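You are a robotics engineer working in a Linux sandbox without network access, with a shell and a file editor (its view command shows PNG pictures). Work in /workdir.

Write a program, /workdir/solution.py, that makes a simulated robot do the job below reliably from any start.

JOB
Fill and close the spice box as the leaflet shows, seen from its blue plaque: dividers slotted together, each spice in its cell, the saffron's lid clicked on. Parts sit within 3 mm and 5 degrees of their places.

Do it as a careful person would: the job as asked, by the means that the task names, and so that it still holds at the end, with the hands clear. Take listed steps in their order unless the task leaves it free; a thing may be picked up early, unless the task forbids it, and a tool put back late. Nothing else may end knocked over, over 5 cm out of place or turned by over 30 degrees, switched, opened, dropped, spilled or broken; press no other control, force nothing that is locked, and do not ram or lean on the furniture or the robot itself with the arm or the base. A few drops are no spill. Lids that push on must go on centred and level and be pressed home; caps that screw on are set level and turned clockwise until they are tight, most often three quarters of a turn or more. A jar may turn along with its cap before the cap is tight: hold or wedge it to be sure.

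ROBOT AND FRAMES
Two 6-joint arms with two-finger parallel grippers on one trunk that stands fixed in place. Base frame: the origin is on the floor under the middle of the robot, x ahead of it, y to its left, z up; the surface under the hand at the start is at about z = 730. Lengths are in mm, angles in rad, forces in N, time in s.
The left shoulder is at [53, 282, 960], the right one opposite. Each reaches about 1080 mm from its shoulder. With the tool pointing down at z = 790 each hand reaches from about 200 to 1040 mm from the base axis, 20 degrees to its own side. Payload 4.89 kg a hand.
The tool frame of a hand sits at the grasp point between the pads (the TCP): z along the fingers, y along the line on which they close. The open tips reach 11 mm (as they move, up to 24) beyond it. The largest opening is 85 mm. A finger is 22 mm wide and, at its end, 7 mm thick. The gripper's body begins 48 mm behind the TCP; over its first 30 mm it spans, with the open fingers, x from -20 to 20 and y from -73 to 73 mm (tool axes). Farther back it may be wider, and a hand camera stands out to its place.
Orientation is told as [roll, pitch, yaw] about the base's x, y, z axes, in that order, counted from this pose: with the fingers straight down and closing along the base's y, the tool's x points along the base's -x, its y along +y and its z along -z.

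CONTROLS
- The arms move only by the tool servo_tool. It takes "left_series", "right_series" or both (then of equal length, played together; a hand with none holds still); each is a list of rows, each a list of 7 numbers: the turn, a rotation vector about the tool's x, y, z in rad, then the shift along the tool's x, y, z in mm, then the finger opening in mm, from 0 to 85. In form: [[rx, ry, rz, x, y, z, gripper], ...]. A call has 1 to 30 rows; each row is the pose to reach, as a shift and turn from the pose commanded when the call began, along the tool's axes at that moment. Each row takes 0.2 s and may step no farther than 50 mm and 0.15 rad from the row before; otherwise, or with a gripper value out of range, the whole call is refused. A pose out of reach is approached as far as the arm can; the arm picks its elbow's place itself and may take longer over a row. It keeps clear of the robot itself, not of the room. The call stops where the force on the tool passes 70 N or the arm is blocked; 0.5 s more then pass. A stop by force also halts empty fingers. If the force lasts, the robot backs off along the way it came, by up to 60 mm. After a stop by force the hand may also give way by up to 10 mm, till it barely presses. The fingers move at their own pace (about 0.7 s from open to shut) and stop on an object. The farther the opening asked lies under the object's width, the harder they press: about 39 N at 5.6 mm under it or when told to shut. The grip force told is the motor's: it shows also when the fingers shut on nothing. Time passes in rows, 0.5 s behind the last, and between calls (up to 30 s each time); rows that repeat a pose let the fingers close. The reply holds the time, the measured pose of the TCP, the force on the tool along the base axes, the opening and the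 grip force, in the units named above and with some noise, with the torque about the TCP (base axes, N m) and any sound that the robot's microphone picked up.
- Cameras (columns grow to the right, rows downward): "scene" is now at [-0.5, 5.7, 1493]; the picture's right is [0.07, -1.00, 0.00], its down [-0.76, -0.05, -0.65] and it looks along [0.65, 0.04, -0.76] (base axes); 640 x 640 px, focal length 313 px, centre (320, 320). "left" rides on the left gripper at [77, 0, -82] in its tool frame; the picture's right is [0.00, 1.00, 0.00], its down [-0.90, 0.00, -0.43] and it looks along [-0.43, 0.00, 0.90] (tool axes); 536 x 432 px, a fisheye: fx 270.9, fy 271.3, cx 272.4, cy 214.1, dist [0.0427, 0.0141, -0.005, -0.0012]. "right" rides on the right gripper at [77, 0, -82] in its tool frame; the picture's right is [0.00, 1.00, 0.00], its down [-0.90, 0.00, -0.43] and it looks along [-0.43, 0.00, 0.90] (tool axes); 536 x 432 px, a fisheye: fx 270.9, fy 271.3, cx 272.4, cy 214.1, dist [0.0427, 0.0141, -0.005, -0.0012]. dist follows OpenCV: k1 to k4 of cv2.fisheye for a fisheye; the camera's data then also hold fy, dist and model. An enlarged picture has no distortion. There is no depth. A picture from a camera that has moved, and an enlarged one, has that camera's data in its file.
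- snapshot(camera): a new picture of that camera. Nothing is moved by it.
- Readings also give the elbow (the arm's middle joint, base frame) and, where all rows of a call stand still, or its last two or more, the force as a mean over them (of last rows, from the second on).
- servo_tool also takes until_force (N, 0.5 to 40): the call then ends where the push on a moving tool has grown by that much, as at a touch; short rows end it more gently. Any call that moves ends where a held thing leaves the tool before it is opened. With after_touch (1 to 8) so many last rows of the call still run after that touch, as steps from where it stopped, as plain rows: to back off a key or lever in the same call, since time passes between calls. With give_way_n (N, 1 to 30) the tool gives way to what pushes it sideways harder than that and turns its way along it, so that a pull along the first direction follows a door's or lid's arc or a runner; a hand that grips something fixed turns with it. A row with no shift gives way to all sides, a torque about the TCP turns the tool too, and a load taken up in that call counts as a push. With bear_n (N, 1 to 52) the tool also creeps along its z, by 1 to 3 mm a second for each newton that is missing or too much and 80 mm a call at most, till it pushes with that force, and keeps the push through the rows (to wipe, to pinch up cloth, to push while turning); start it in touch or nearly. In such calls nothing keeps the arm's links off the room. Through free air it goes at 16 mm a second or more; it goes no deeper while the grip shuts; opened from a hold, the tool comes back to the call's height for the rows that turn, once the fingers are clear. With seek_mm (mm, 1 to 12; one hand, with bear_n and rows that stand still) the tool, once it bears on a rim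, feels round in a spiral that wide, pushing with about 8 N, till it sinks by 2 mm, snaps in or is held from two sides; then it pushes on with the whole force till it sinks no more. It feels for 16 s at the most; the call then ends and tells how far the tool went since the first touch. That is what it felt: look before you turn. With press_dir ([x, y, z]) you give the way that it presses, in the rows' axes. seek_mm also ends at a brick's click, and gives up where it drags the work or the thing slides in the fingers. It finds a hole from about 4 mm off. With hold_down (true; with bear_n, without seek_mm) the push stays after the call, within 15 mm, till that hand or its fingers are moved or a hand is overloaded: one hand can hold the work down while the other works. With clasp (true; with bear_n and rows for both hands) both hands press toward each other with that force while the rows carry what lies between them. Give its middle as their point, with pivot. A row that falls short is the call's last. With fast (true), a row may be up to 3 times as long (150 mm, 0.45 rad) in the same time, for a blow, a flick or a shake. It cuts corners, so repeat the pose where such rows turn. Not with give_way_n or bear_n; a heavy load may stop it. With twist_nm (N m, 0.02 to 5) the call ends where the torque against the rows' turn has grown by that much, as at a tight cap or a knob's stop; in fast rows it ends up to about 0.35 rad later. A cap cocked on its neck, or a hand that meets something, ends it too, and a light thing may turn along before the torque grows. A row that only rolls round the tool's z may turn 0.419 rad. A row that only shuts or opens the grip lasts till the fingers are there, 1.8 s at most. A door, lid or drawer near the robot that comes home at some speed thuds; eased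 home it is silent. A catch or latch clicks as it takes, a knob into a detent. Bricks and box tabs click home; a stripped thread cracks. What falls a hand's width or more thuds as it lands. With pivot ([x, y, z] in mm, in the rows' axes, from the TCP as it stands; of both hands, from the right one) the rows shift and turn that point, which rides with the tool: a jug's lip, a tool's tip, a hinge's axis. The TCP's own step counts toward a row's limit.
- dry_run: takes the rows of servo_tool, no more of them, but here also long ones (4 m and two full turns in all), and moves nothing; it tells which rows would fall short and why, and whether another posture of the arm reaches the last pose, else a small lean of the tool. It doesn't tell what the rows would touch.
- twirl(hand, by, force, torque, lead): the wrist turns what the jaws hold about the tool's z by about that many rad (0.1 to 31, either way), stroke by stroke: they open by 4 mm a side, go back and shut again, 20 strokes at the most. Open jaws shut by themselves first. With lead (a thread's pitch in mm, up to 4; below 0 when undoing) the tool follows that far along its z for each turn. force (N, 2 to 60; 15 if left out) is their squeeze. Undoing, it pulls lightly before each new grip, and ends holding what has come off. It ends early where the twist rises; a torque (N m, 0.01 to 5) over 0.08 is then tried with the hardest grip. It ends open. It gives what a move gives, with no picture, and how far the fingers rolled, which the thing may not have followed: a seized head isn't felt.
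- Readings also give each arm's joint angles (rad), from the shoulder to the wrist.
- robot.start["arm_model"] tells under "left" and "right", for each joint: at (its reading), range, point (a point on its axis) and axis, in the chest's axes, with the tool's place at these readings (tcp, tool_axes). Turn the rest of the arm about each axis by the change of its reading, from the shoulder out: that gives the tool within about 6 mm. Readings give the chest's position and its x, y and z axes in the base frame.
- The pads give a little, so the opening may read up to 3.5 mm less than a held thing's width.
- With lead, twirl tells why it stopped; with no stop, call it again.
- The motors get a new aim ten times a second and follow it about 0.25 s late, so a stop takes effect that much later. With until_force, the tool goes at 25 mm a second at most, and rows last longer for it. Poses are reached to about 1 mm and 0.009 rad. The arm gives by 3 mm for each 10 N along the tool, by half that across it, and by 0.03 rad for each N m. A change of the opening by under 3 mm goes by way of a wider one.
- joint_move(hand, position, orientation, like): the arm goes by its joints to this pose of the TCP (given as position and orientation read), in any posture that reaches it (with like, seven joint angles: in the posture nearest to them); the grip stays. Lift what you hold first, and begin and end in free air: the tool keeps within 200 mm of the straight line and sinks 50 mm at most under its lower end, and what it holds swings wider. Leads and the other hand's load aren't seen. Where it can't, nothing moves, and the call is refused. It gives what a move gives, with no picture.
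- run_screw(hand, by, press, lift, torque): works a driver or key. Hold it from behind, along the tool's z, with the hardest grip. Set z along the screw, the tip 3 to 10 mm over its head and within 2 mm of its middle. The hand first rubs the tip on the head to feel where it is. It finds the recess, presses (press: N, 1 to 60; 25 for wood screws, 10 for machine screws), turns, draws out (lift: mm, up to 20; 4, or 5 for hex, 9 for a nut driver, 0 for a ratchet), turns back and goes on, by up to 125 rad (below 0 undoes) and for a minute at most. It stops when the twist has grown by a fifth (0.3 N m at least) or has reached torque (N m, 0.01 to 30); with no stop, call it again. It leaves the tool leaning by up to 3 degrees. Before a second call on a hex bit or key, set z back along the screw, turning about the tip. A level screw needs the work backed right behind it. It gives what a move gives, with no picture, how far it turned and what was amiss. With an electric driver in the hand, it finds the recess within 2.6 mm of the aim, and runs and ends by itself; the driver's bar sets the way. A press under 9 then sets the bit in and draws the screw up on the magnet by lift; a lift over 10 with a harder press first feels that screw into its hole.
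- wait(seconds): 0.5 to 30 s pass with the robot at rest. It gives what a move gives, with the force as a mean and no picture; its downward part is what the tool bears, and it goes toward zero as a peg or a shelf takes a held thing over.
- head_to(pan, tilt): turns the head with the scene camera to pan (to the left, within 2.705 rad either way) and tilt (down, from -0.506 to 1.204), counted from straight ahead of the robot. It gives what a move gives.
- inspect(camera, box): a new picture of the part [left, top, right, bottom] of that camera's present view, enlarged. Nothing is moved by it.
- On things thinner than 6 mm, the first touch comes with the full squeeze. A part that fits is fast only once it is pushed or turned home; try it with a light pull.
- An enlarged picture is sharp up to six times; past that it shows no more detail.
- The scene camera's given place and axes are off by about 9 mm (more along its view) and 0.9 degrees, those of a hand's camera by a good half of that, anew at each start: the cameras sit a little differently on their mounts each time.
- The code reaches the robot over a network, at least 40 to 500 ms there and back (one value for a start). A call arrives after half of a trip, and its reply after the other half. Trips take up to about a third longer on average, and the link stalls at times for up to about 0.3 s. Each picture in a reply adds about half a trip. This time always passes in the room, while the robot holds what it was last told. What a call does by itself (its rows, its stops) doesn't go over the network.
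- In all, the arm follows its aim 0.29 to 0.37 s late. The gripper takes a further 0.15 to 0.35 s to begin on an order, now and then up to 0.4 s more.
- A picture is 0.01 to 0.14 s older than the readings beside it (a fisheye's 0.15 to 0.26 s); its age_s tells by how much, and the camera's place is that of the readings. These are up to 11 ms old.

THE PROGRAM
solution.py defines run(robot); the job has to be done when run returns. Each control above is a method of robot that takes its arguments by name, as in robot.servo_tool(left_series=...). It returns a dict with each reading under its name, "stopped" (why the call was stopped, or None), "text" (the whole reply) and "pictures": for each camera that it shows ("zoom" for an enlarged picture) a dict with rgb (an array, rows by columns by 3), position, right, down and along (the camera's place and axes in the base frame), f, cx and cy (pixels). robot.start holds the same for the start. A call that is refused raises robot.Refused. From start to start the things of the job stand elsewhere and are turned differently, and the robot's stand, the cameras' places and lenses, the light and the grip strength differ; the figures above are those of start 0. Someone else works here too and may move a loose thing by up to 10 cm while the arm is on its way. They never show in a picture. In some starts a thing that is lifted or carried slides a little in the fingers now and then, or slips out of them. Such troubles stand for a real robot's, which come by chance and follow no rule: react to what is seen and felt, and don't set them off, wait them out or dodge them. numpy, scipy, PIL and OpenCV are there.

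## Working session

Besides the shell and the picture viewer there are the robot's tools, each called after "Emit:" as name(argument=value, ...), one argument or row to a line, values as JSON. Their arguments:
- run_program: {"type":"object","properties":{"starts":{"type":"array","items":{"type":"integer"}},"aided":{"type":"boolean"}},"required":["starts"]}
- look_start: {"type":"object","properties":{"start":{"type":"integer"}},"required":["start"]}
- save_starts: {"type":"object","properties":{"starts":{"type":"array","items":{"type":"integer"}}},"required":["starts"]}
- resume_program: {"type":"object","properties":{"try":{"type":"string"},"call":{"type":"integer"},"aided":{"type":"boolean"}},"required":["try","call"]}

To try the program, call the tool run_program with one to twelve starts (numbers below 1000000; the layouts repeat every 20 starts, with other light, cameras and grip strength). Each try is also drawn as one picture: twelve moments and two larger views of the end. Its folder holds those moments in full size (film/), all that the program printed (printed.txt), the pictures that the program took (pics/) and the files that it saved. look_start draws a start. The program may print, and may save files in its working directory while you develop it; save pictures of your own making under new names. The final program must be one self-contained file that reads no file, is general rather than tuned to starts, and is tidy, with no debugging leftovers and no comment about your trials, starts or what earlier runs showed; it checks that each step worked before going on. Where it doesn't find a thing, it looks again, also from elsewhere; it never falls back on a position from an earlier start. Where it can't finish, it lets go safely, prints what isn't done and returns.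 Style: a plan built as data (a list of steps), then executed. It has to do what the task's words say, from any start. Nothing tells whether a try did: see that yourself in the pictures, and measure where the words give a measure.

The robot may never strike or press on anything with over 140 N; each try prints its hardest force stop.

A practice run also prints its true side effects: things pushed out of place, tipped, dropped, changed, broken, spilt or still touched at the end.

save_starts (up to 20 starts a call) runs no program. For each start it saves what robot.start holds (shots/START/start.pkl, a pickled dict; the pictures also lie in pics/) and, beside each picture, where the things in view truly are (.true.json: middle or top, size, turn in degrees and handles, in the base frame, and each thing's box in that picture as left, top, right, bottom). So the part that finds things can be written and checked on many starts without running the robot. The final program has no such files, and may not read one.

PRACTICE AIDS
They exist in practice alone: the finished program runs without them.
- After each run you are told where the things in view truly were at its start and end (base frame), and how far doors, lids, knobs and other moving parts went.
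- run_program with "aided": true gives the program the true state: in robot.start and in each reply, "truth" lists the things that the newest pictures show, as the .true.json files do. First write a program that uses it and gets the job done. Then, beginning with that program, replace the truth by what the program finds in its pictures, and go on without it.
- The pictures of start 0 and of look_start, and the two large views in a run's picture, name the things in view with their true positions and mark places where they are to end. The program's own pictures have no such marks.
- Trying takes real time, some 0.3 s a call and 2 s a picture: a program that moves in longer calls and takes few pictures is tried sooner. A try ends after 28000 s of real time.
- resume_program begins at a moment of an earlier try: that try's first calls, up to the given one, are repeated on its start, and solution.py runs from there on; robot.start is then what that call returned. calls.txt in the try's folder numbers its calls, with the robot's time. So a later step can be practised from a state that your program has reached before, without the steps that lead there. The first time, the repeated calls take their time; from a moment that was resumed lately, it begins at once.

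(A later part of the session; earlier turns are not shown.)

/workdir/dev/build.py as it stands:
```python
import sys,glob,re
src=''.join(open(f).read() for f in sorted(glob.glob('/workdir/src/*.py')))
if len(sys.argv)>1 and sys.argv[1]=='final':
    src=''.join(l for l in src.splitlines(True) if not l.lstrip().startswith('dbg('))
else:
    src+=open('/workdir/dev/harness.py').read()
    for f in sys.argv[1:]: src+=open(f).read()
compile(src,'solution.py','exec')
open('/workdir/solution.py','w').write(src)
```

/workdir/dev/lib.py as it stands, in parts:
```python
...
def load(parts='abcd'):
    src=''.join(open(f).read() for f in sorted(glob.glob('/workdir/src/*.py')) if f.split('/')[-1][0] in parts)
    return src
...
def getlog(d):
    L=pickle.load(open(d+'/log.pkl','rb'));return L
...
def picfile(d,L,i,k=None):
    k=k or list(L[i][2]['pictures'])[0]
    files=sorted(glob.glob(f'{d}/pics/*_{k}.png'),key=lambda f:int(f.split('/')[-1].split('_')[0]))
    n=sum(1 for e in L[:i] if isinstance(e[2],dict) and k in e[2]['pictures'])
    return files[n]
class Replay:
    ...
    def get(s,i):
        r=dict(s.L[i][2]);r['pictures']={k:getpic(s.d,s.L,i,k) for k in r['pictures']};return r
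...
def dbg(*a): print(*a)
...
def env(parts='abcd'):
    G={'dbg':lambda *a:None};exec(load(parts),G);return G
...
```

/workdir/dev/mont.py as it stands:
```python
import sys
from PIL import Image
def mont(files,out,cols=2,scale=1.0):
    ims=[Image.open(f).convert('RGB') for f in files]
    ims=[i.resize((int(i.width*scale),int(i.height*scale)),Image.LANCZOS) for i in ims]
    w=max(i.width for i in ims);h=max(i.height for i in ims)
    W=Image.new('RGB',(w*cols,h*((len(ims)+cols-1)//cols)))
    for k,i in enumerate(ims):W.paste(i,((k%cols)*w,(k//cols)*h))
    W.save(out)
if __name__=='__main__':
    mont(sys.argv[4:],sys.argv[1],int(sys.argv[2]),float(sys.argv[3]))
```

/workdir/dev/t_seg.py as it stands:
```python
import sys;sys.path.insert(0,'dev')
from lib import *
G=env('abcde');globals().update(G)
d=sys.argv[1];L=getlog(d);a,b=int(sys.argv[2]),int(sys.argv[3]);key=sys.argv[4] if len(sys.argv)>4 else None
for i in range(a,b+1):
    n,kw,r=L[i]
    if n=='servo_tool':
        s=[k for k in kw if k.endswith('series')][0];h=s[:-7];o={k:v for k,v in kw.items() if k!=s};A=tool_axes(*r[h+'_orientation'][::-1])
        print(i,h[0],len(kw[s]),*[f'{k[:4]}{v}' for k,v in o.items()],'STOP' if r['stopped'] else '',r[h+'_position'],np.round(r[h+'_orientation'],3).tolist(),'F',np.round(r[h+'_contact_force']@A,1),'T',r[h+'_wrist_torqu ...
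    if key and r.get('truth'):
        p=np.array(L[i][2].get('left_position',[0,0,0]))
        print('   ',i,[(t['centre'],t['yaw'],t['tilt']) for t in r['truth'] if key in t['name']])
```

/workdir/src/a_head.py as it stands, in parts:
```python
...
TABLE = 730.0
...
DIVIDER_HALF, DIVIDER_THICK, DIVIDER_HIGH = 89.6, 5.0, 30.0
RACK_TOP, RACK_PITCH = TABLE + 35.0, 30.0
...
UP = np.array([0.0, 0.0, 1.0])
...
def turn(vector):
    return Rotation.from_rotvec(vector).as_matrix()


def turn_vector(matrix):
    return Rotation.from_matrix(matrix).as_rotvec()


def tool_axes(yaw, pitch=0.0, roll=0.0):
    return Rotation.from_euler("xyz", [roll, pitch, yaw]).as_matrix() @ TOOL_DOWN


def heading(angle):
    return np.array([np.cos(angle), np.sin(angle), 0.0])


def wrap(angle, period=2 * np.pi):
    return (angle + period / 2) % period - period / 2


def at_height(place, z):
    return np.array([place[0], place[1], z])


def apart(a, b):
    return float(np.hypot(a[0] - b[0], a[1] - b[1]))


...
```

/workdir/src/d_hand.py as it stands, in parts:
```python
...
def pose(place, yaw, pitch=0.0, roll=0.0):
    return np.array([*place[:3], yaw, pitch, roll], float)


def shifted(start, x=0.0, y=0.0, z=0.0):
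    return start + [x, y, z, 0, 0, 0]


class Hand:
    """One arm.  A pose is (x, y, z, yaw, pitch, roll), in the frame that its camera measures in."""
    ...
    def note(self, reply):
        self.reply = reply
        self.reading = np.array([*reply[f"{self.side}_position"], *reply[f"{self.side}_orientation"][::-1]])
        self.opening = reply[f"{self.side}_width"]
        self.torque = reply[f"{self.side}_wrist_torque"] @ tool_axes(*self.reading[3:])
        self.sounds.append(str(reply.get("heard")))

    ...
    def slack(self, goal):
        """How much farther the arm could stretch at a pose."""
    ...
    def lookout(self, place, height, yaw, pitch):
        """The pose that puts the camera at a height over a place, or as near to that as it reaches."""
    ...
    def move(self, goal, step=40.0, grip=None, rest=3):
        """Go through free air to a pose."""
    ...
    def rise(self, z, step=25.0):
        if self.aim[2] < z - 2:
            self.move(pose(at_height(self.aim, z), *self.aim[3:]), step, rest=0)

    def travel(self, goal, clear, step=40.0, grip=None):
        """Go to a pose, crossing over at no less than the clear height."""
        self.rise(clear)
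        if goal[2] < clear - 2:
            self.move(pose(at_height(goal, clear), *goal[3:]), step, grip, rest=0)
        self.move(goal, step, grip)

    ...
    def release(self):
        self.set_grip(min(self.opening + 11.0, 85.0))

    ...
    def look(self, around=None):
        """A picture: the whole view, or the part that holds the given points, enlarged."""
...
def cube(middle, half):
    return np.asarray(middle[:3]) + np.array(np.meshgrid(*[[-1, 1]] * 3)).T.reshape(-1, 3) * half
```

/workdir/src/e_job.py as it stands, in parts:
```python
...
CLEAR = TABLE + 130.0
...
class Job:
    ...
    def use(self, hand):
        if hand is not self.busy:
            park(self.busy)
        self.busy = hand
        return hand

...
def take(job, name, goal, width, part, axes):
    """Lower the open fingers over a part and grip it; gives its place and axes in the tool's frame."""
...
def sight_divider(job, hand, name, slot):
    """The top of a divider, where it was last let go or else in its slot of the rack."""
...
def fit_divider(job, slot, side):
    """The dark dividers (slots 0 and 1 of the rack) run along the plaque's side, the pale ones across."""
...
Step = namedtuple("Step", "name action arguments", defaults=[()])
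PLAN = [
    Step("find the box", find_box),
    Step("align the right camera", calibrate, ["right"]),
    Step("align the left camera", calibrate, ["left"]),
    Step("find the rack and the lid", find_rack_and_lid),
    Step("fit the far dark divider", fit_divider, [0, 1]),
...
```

View /workdir/runs/016_start40/film.png

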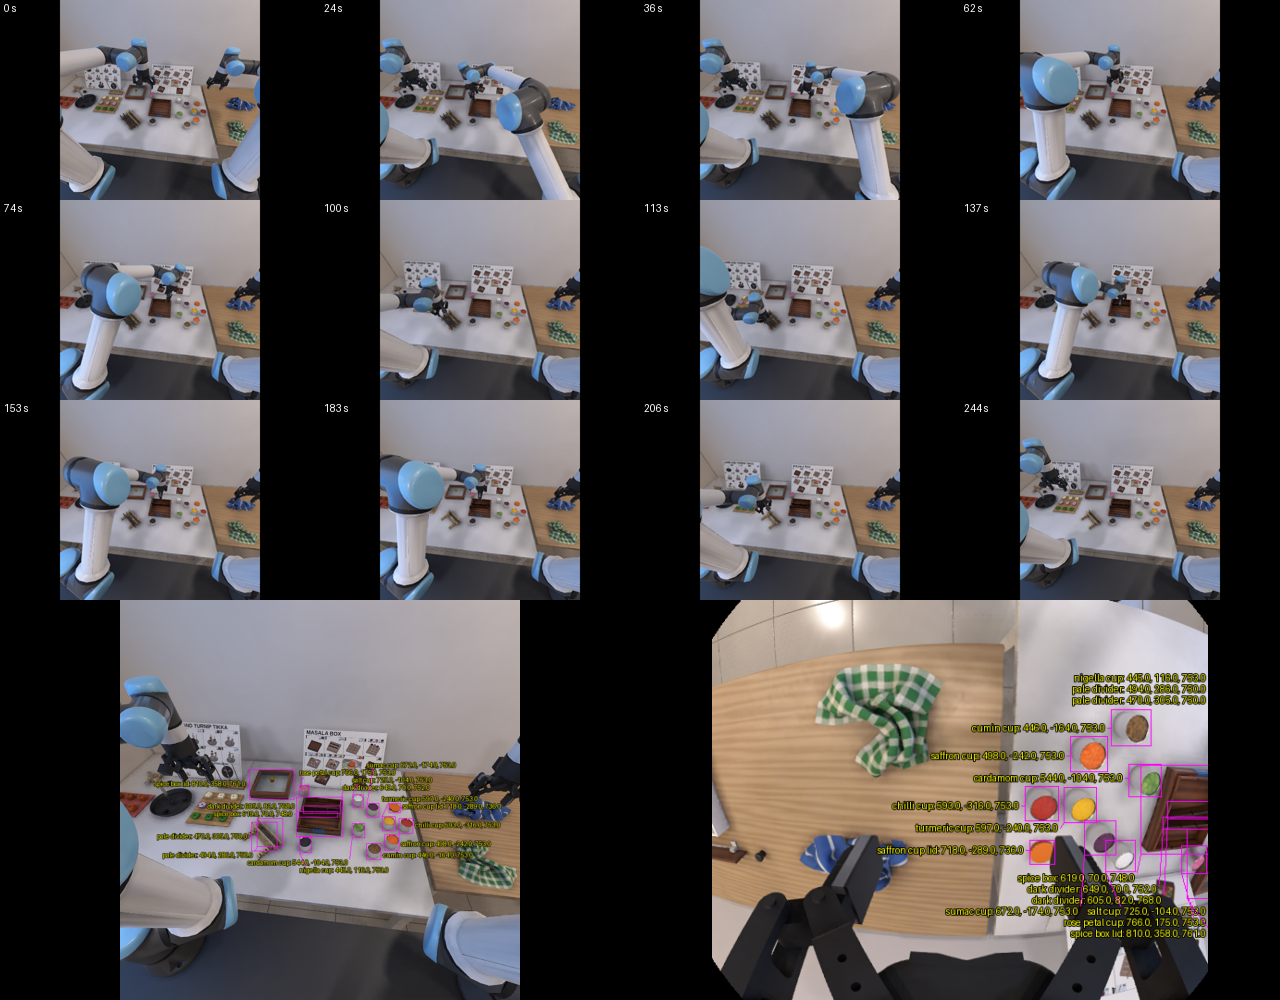

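```bash
cd /workdir && python3 dev/t_seg.py runs/016_start40 78 88 'dark div' | cut -c1-230; echo; python3 dev/t_seg.py runs/016_start48 52 60 'dark div'| cut -c1-230; echo; python3 dev/t_seg.py runs/016_start49 74 132 'dark div' | grep -v "^[0-9]* l [0-9]* *\[" | cut -c1-230; python3 - <<'E'
import sys;sys.path.insert(0,'dev')
from lib import *
L=getlog('runs/016_start40')
print([t for t in L[83][2]['truth'] if 'divider' in t['name']])
from mont import mont
fs=[]
for s,idx in ((40,[83]),(48,[57,59]),(49,[79,81])):
    d=f'runs/016_start{s}';L=getlog(d)
    for i in idx:
        while L[i][0] not in('inspect','snapshot'): i+=1
        fs.append(picfile(d,L,i));print(s,i)
mont(fs,'/workdir/tmp/m.png',3,0.7)
E
```

```text
78 l 7  [447.3, 325.5, 833.1] [-0.004, -0.002, 0.892] F [-0.5  0.2  0.3] T [ 0.01  0.01 -0.03] 4.9  20
    78 [([649.0, 70.0, 752.0], 90.0, 0), ([447.0, 325.0, 818.0], -129.0, 0)]
79 l 24 STOP [619.6, 71.2, 834.1] [-0.005, -0.005, -1.567] F [ 0.1 -0.6 -0.6] T [0.01 0.   0.01] 0.1  18
    79 [([649.0, 70.0, 752.0], 90.0, 0), ([605.0, 82.0, 768.0], 102.0, 10)]
80 l 5  [619.6, 71.2, 834.1] [-0.005, -0.005, -1.567] F [0.2 0.2 0.6] T [0.01 0.01 0.05] 10.9  0
    80 [([649.0, 70.0, 752.0], 90.0, 0), ([605.0, 82.0, 768.0], 102.0, 10)]
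81 l 4  [619.1, 71.1, 880.0] [-0.005, -0.005, -1.567] F [-0.1 -0.2 -0.6] T [ 0.   -0.01  0.05] 10.9  0
    81 [([649.0, 70.0, 752.0], 90.0, 0), ([605.0, 82.0, 768.0], 102.0, 10)]
82 l 4  [619.1, 71.0, 880.0] [-0.005, -0.005, -1.567] F [ 0.7 -1.2 -0.1] T [ 0.02  0.03 -0.02] 40.1  0
    82 [([649.0, 70.0, 752.0], 90.0, 0), ([605.0, 82.0, 768.0], 102.0, 10)]
    83 [([649.0, 70.0, 752.0], 90.0, 0), ([605.0, 82.0, 768.0], 102.0, 10)]
84 l 24  [449.0, 322.6, 880.4] [0.0, 0.002, 0.885] F [ 0.  -0.1 -0.5] T [ 0.01 -0.01 -0.02] 40.1  0
    84 [([649.0, 70.0, 752.0], 90.0, 0), ([605.0, 82.0, 768.0], 102.0, 10)]
    85 [([649.0, 70.0, 752.0], 90.0, 0), ([605.0, 82.0, 768.0], 102.0, 10)]
86 l 5  [449.0, 322.6, 880.4] [0.0, 0.002, 0.885] F [-0.1 -0.7  0.7] T [ 0.   -0.03 -0.01] 50.9  0
    86 [([649.0, 70.0, 752.0], 90.0, 0), ([605.0, 82.0, 768.0], 102.0, 10)]
87 l 24  [619.2, 70.2, 878.5] [0.003, 0.001, -1.569] F [1.  0.1 0.5] T [-0.01 -0.03  0.03] 40.1  0
    87 [([649.0, 70.0, 752.0], 90.0, 0), ([605.0, 82.0, 768.0], 102.0, 10)]
    88 [([649.0, 70.0, 752.0], 90.0, 0), ([605.0, 82.0, 768.0], 102.0, 10)]

52 l 7  [493.2, 387.1, 834.2] [-0.002, 0.0, 0.921] F [0.3 0.3 0.3] T [-0.02  0.02 -0.  ] 4.7  38
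    52 [([493.0, 386.0, 819.0], -127.0, 0), ([518.0, 368.0, 750.0], -127.0, 0)]
53 l 13 STOP [494.3, 254.4, 832.8] [0.001, -0.003, 1.236] F [-0.4  0.1 -0.2] T [-0.01  0.    0.  ] 0.0  33
    53 [([493.0, 353.0, 748.0], -127.0, 37), ([519.0, 367.0, 750.0], -127.0, 9)]
54 l 5  [494.3, 256.5, 833.5] [0.004, -0.002, 1.239] F [-0.6 -0.3 -0.2] T [0.01 0.03 0.01] 10.9  0
    54 [([493.0, 353.0, 748.0], -127.0, 37), ([519.0, 367.0, 750.0], -127.0, 9)]
55 l 4  [494.3, 256.4, 879.3] [0.002, -0.002, 1.239] F [ 0.3 -0.9 -0.8] T [ 0.02 -0.02  0.01] 10.9  0
    55 [([493.0, 353.0, 748.0], -127.0, 37), ([519.0, 367.0, 750.0], -127.0, 9)]
56 l 4  [494.3, 256.4, 879.2] [0.004, -0.002, 1.239] F [-0.4  0.   1. ] T [-0.01 -0.01  0.02] 40.0  0
    56 [([493.0, 353.0, 748.0], -127.0, 37), ([519.0, 367.0, 750.0], -127.0, 9)]
    57 [([493.0, 353.0, 748.0], -127.0, 37), ([519.0, 367.0, 750.0], -127.0, 9)]
58 l 9  [497.5, 387.3, 879.2] [0.003, -0.002, 0.944] F [-0.2  0.2  0.1] T [-0.01 -0.    0.  ] 40.0  0
    58 [([493.0, 353.0, 748.0], -127.0, 37), ([519.0, 367.0, 750.0], -127.0, 9)]
    59 [([493.0, 353.0, 748.0], -127.0, 37), ([519.0, 367.0, 750.0], -127.0, 9)]
60 l 5  [497.5, 387.2, 879.2] [0.003, -0.002, 0.944] F [0.3 0.3 0.5] T [-0.01 -0.02  0.02] 50.6  0
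    60 [([493.0, 353.0, 748.0], -127.0, 37), ([519.0, 367.0, 750.0], -127.0, 9)]

    74 [([586.0, 89.0, 752.0], 6.0, 0), ([498.0, 307.0, 817.0], -88.0, 0)]
75 l 18 STOP [531.9, 214.1, 833.0] [0.0, 0.005, -0.916] F [ 1.2 -1.  -1. ] T [ 0.02 -0.09  0.01] 0.0  22
    75 [([586.0, 89.0, 752.0], 6.0, 0), ([502.0, 295.0, 760.0], -84.0, 0)]
    76 [([586.0, 89.0, 752.0], 6.0, 0), ([502.0, 295.0, 760.0], -84.0, 0)]
    77 [([586.0, 89.0, 752.0], 6.0, 0), ([502.0, 295.0, 760.0], -84.0, 0)]
    78 [([586.0, 89.0, 752.0], 6.0, 0), ([502.0, 295.0, 760.0], -84.0, 0)]
    79 [([586.0, 89.0, 752.0], 6.0, 0), ([502.0, 295.0, 760.0], -84.0, 0)]
    80 [([586.0, 89.0, 752.0], 6.0, 0), ([502.0, 295.0, 760.0], -84.0, 0)]
    81 [([586.0, 89.0, 752.0], 6.0, 0), ([502.0, 295.0, 760.0], -84.0, 0)]
    82 [([586.0, 89.0, 752.0], 6.0, 0), ([502.0, 295.0, 760.0], -84.0, 0)]
    83 [([586.0, 89.0, 752.0], 6.0, 0), ([502.0, 295.0, 760.0], -84.0, 0)]
    84 [([586.0, 89.0, 752.0], 6.0, 0), ([502.0, 295.0, 760.0], -84.0, 0)]
    85 [([586.0, 89.0, 752.0], 6.0, 0), ([502.0, 295.0, 760.0], -84.0, 0)]
    86 [([586.0, 89.0, 752.0], 6.0, 0), ([502.0, 295.0, 760.0], -84.0, 0)]
87 l 9 unti4  [502.9, 282.1, 765.5] [0.0, 0.004, -1.464] F [ 0.5  0.7 -0.2] T [-0.01 -0.04 -0.01] 18.1  0
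    87 [([586.0, 89.0, 752.0], 6.0, 0), ([502.0, 295.0, 760.0], -84.0, 0)]
    88 [([586.0, 89.0, 752.0], 6.0, 0), ([501.0, 295.0, 760.0], -83.0, 0)]
    89 [([586.0, 89.0, 752.0], 6.0, 0), ([501.0, 295.0, 829.0], -83.0, 0)]
    90 [([586.0, 89.0, 752.0], 6.0, 0), ([572.0, 59.0, 829.0], 5.0, 0)]
    91 [([586.0, 89.0, 752.0], 6.0, 0), ([572.0, 59.0, 829.0], 5.0, 0)]
    92 [([586.0, 89.0, 752.0], 6.0, 0), ([576.0, 29.0, 829.0], 5.0, 0)]
    93 [([586.0, 89.0, 752.0], 6.0, 0), ([575.0, 30.0, 803.0], 5.0, 0)]
    94 [([586.0, 89.0, 752.0], 6.0, 0), ([579.0, 29.0, 802.0], 6.0, 0)]
95 l 14 unti1.0  [591.3, 29.5, 793.9] [0.002, 0.007, 0.098] F [ 0.8 -0.2 -0.2] T [-0.02 -0.02 -0.02] 4.8  24
    95 [([586.0, 89.0, 752.0], 6.0, 0), ([579.0, 28.0, 789.0], 6.0, 0)]
96 l 11 unti4  [591.2, 29.1, 774.7] [0.0, 0.004, 0.098] F [-1.3  0.2 -2.6] T [ 0.02  0.14 -0.04] 4.8  24
    96 [([586.0, 89.0, 752.0], 6.0, 0), ([580.0, 28.0, 772.0], 6.0, 7)]
97 l 13 unti4 STOP [590.5, 29.6, 769.5] [0.0, 0.005, 0.099] F [-0.5 -0.  -0.7] T [-0.02  0.01 -0.07] 4.8  24
    97 [([586.0, 89.0, 752.0], 6.0, 0), ([581.0, 29.0, 768.0], 6.0, 10)]
    98 [([586.0, 89.0, 752.0], 6.0, 0), ([581.0, 29.0, 768.0], 6.0, 10)]
    99 [([586.0, 89.0, 752.0], 6.0, 0), ([581.0, 29.0, 768.0], 6.0, 10)]
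    100 [([586.0, 89.0, 752.0], 6.0, 0), ([581.0, 29.0, 768.0], 6.0, 10)]
    101 [([586.0, 89.0, 752.0], 6.0, 0), ([581.0, 29.0, 768.0], 6.0, 10)]
102 l 24 unti3 STOP [587.1, 30.9, 807.2] [0.0, 0.005, 0.099] F [-0.2 -0.2 -0. ] T [ 0.01 -0.04  0.01] 0.0  22
    102 [([586.0, 89.0, 752.0], 6.0, 0), ([581.0, 29.0, 768.0], 6.0, 10)]
    103 [([586.0, 89.0, 752.0], 6.0, 0), ([581.0, 18.0, 756.0], 7.0, 90)]
    104 [([586.0, 89.0, 752.0], 6.0, 0), ([581.0, 18.0, 756.0], 7.0, 90)]
    105 [([586.0, 89.0, 752.0], 6.0, 0), ([581.0, 18.0, 756.0], 7.0, 90)]
    106 [([586.0, 89.0, 752.0], 6.0, 0), ([581.0, 18.0, 756.0], 7.0, 90)]
    107 [([586.0, 89.0, 752.0], 6.0, 0), ([581.0, 18.0, 756.0], 7.0, 90)]
    108 [([586.0, 89.0, 752.0], 6.0, 0), ([581.0, 18.0, 756.0], 7.0, 90)]
    109 [([586.0, 89.0, 752.0], 6.0, 0), ([581.0, 18.0, 756.0], 7.0, 90)]
    110 [([586.0, 89.0, 752.0], 6.0, 0), ([581.0, 18.0, 756.0], 7.0, 90)]
111 l 8 unti4 STOP [589.7, 35.9, 782.3] [-0.002, 0.0, 0.131] F [-0.1  0.9 -1.2] T [0.01 0.01 0.02] 18.0  0
    111 [([586.0, 89.0, 752.0], 6.0, 0), ([581.0, 18.0, 755.0], 7.0, 90)]
    112 [([586.0, 89.0, 752.0], 6.0, 0), ([581.0, 18.0, 756.0], 7.0, 90)]
    113 [([586.0, 89.0, 752.0], 6.0, 0), ([581.0, 18.0, 756.0], 7.0, 90)]
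    114 [([586.0, 89.0, 752.0], 6.0, 0), ([581.0, 18.0, 756.0], 7.0, 90)]
    115 [([586.0, 89.0, 752.0], 6.0, 0), ([581.0, 18.0, 756.0], 7.0, 90)]
    116 [([586.0, 89.0, 752.0], 6.0, 0), ([581.0, 18.0, 756.0], 7.0, 90)]
    117 [([586.0, 89.0, 752.0], 6.0, 0), ([581.0, 18.0, 756.0], 7.0, 90)]
    118 [([586.0, 89.0, 752.0], 6.0, 0), ([581.0, 18.0, 756.0], 7.0, 90)]
    119 [([586.0, 89.0, 752.0], 6.0, 0), ([581.0, 18.0, 756.0], 7.0, 90)]
    120 [([586.0, 89.0, 752.0], 6.0, 0), ([581.0, 18.0, 756.0], 7.0, 90)]
121 l 9 unti4 STOP [586.9, 35.8, 782.9] [-0.002, 0.0, 0.122] F [-0.6 -0.1 -0.4] T [ 0.02  0.01 -0.01] 18.1  0
    121 [([586.0, 89.0, 752.0], 6.0, 0), ([581.0, 18.0, 755.0], 7.0, 90)]
    122 [([586.0, 89.0, 752.0], 6.0, 0), ([581.0, 18.0, 756.0], 7.0, 90)]
    123 [([586.0, 89.0, 752.0], 6.0, 0), ([581.0, 18.0, 756.0], 7.0, 90)]
    124 [([586.0, 89.0, 752.0], 6.0, 0), ([581.0, 18.0, 756.0], 7.0, 90)]
    125 [([586.0, 89.0, 752.0], 6.0, 0), ([581.0, 18.0, 756.0], 7.0, 90)]
    126 [([586.0, 89.0, 752.0], 6.0, 0), ([581.0, 18.0, 756.0], 7.0, 90)]
    127 [([586.0, 89.0, 752.0], 6.0, 0), ([581.0, 18.0, 756.0], 7.0, 90)]
    128 [([586.0, 89.0, 752.0], 6.0, 0), ([581.0, 18.0, 756.0], 7.0, 90)]
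    129 [([586.0, 89.0, 752.0], 6.0, 0), ([581.0, 18.0, 756.0], 7.0, 90)]
    130 [([586.0, 89.0, 752.0], 6.0, 0), ([581.0, 18.0, 756.0], 7.0, 90)]
    131 [([586.0, 89.0, 752.0], 6.0, 0), ([581.0, 18.0, 756.0], 7.0, 90)]
    132 [([586.0, 89.0, 752.0], 6.0, 0), ([581.0, 18.0, 756.0], 7.0, 90)]
[{'name': 'dark divider', 'centre': [649.0, 70.0, 752.0], 'size': [179.0, 5.0, 30.0], 'yaw': 90.0, 'tilt': 0, 'foot_top_z': [737.0, 767.0]}, {'name': 'dark divider', 'centre': [605.0, 82.0, 768.0], 'size': [179.0, 5.0, 30.0], 'yaw': 102.0, 'tilt': 10, 'foot_top_z': [737.0, 798.0]}, {'name': 'pale divider', 'centre': [470.0, 305.0, 750.0], 'size': [179.0, 5.0, 30.0], 'yaw': -129.0, 'tilt': 0, 'foot_top_z': [735.0, 765.0]}, {'name': 'pale divider', 'centre': [494.0, 286.0, 750.0], 'size': [179.0, 5.0, 30.0], 'yaw': -129.0, 'tilt': 0, 'foot_top_z': [735.0, 765.0]}]
40 83
48 57
48 59
49 79
49 81
```

View /workdir/tmp/m.png

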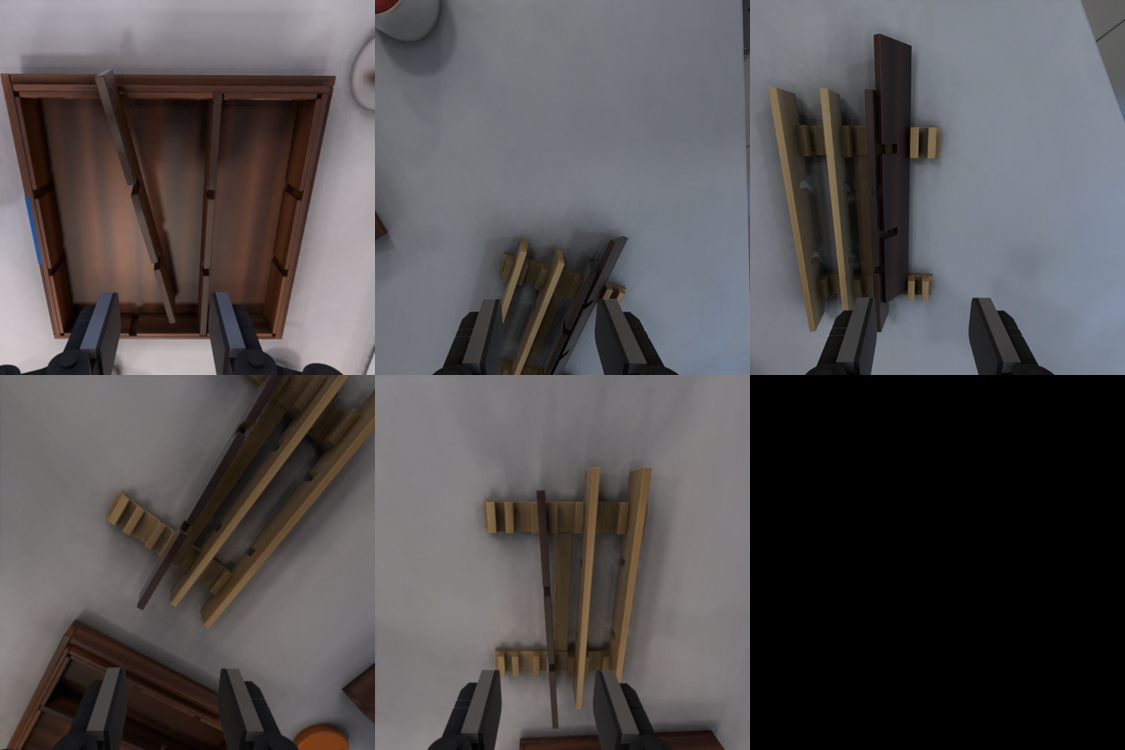

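```bash
cd /workdir && cat > dev/x_drop.py <<'E'


# ---- experiment: drop dividers and take pictures
def look_around(hand, place, half=130):
    views = []
    for shift, pitch in (((-120, 0), -0.15), ((-30, 115), 0.15), ((50, 0), 0.3), ((-30, -115), 0.15)):
        hand.travel(hand.lookout(place[:2] + shift, TABLE + 250, 0.0, pitch), CLEAR, grip=85.0)
        views.append(hand.look(cube(at_height(place, TABLE + 20), [half, half, 20])))
    return views


def truths(hand, key):
    return [t for t in hand.reply.get('truth', []) if key in t['name']]


def drop_divider(job, slot, share, rng):
    hand, name = job.use(job.left), f"divider {slot + 1}"
    top = job.places[name] = sight_divider(job, hand, name, slot)
    grip = pose(top[:3] + UP, top[3])
    hand.move(shifted(grip, z=33), grip=18.0)
    held = take(job, name, grip, DIVIDER_THICK, top[:3], turn(top[3] * UP))
    hand.rise(TABLE + 105, 15)
    quarter = np.pi / 2 if slot < 2 else 0.0
    goal = pose(at_height(job.box, TABLE + 105), wrap(job.box[2] + quarter, np.pi))
    start = hand.aim
    n = int(max(np.linalg.norm(goal[:3] - start[:3]) / 25, abs(goal[3] - start[3]) / 0.13)) + 2
    path = [start + s * (goal - start) for s in np.linspace(0, 1, n)[1:]][:27] 
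    path += [path[-1]] * 3
    axes = tool_axes(*start[3:])
    k = int(share * n) - 2
    rows = [[*turn_vector(axes.T @ tool_axes(*p[3:])), *(p[:3] - start[:3]) @ axes, 0.0 if i < k else 12.0] for i, p in enumerate(path)]
    hand.held_width = 0.0
    hand.note(hand.robot.servo_tool(left_series=np.array(rows).tolist()))
    hand.ordered, hand.grip = hand.reading.copy(), 12.0
    job.taken = None
    guess = start[:3] + share * (goal[:3] - start[:3])
    dbg('DROP', slot, share, guess, 'box', job.box, 'rack', job.rack)
    look_around(hand, guess + [*rng.uniform(-40, 40, 2), 0])
    seen = [np.array(t['centre']) for t in truths(hand, 'divider') if ('dark' in t['name']) == (slot < 2)]
    seen = [c for c in seen if all(apart(c, o) > 6 for o in job.known)]
    if seen:
        c = min(seen, key=lambda c: apart(c, guess))
        job.known.append(c)
        dbg('CLOSE', slot, c)
        look_around(hand, c, 100)


def experiment(job):
    seed = int(abs(job.box[0] * 1000)) % 100000
    rng = np.random.default_rng(seed)
    job.known = [at_height(job.rack, RACK_TOP) + (s - 1.5) * RACK_PITCH * heading(job.rack[2]) for s in range(4)]
    first = int(rng.integers(0, 3))
    shares = list(rng.permutation([rng.uniform(0.0, 0.2), rng.uniform(0.25, 0.6), rng.uniform(0.65, 1.05), rng.uniform(0.85, 1.05)]))
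    shares.sort(reverse=True)
    for slot in range(4):
        job.known.pop(0)
        try:
            if slot < first:
                fit_divider(job, slot, (1, -1)[slot % 2])
                job.known.append(job.places[f"divider {slot + 1}"][:3])
            else:
                drop_divider(job, slot, shares.pop(int(rng.integers(0, len(shares)))), rng)
        except Trouble as t:
            dbg('TROUBLE', t)
            job.left.release(); job.left.rise(CLEAR + 20)


PLAN[:] = [PLAN[0], PLAN[2], PLAN[3], Step('experiment', experiment)]
E
python3 dev/build.py dev/x_drop.py && python3 - <<'E'
import sys;sys.path.insert(0,'dev')
from lib import *
import cv2;print(cv2.__version__, hasattr(cv2,'createLineSegmentDetector'))
G=env('abcde');globals().update(G)
import json,pickle
class R: pass
for s in range(20):
    st=pickle.load(open(f'shots/{s}/start.pkl','rb'))
    r=R();r.start=st
    h=Hand(r,'right')
    t=json.load(open(glob.glob(f'shots/{s}/pics/*scene*.true.json')[0]))
    t=t if isinstance(t,list) else t.get('things',t)
    b=[x for x in t if x['name']=='spice box'][0]['centre']
    print(s,b,round(h.slack(pose((b[0]+20,b[1]+25,TABLE+105),0.0))),round(h.slack(pose((b[0],b[1],TABLE+105),0.0))))
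E
```

```text
4.12.0 True
0 [619.0, 70.0, 748.0] 143 175
1 [658.0, 77.0, 748.0] 109 141
2 [509.0, 26.0, 748.0] 254 285
3 [574.0, -27.0, 748.0] 240 271
4 [574.0, 117.0, 748.0] 143 175
5 [590.0, 115.0, 748.0] 133 165
6 [431.0, 189.0, 748.0] 174 205
7 [666.0, 37.0, 748.0] 128 159
8 [719.0, 120.0, 748.0] 35 66
9 [589.0, 59.0, 748.0] 173 205
10 [518.0, 79.0, 748.0] 209 241
11 [608.0, 84.0, 748.0] 142 174
12 [710.0, 137.0, 748.0] 31 62
13 [733.0, 181.0, 748.0] -15 16
14 [657.0, -8.0, 748.0] 162 193
15 [556.0, 87.0, 748.0] 177 209
16 [719.0, 70.0, 748.0] 66 97
17 [670.0, 197.0, 748.0] 19 51
18 [654.0, 127.0, 748.0] 79 111
19 [720.0, 52.0, 748.0] 76 107
```

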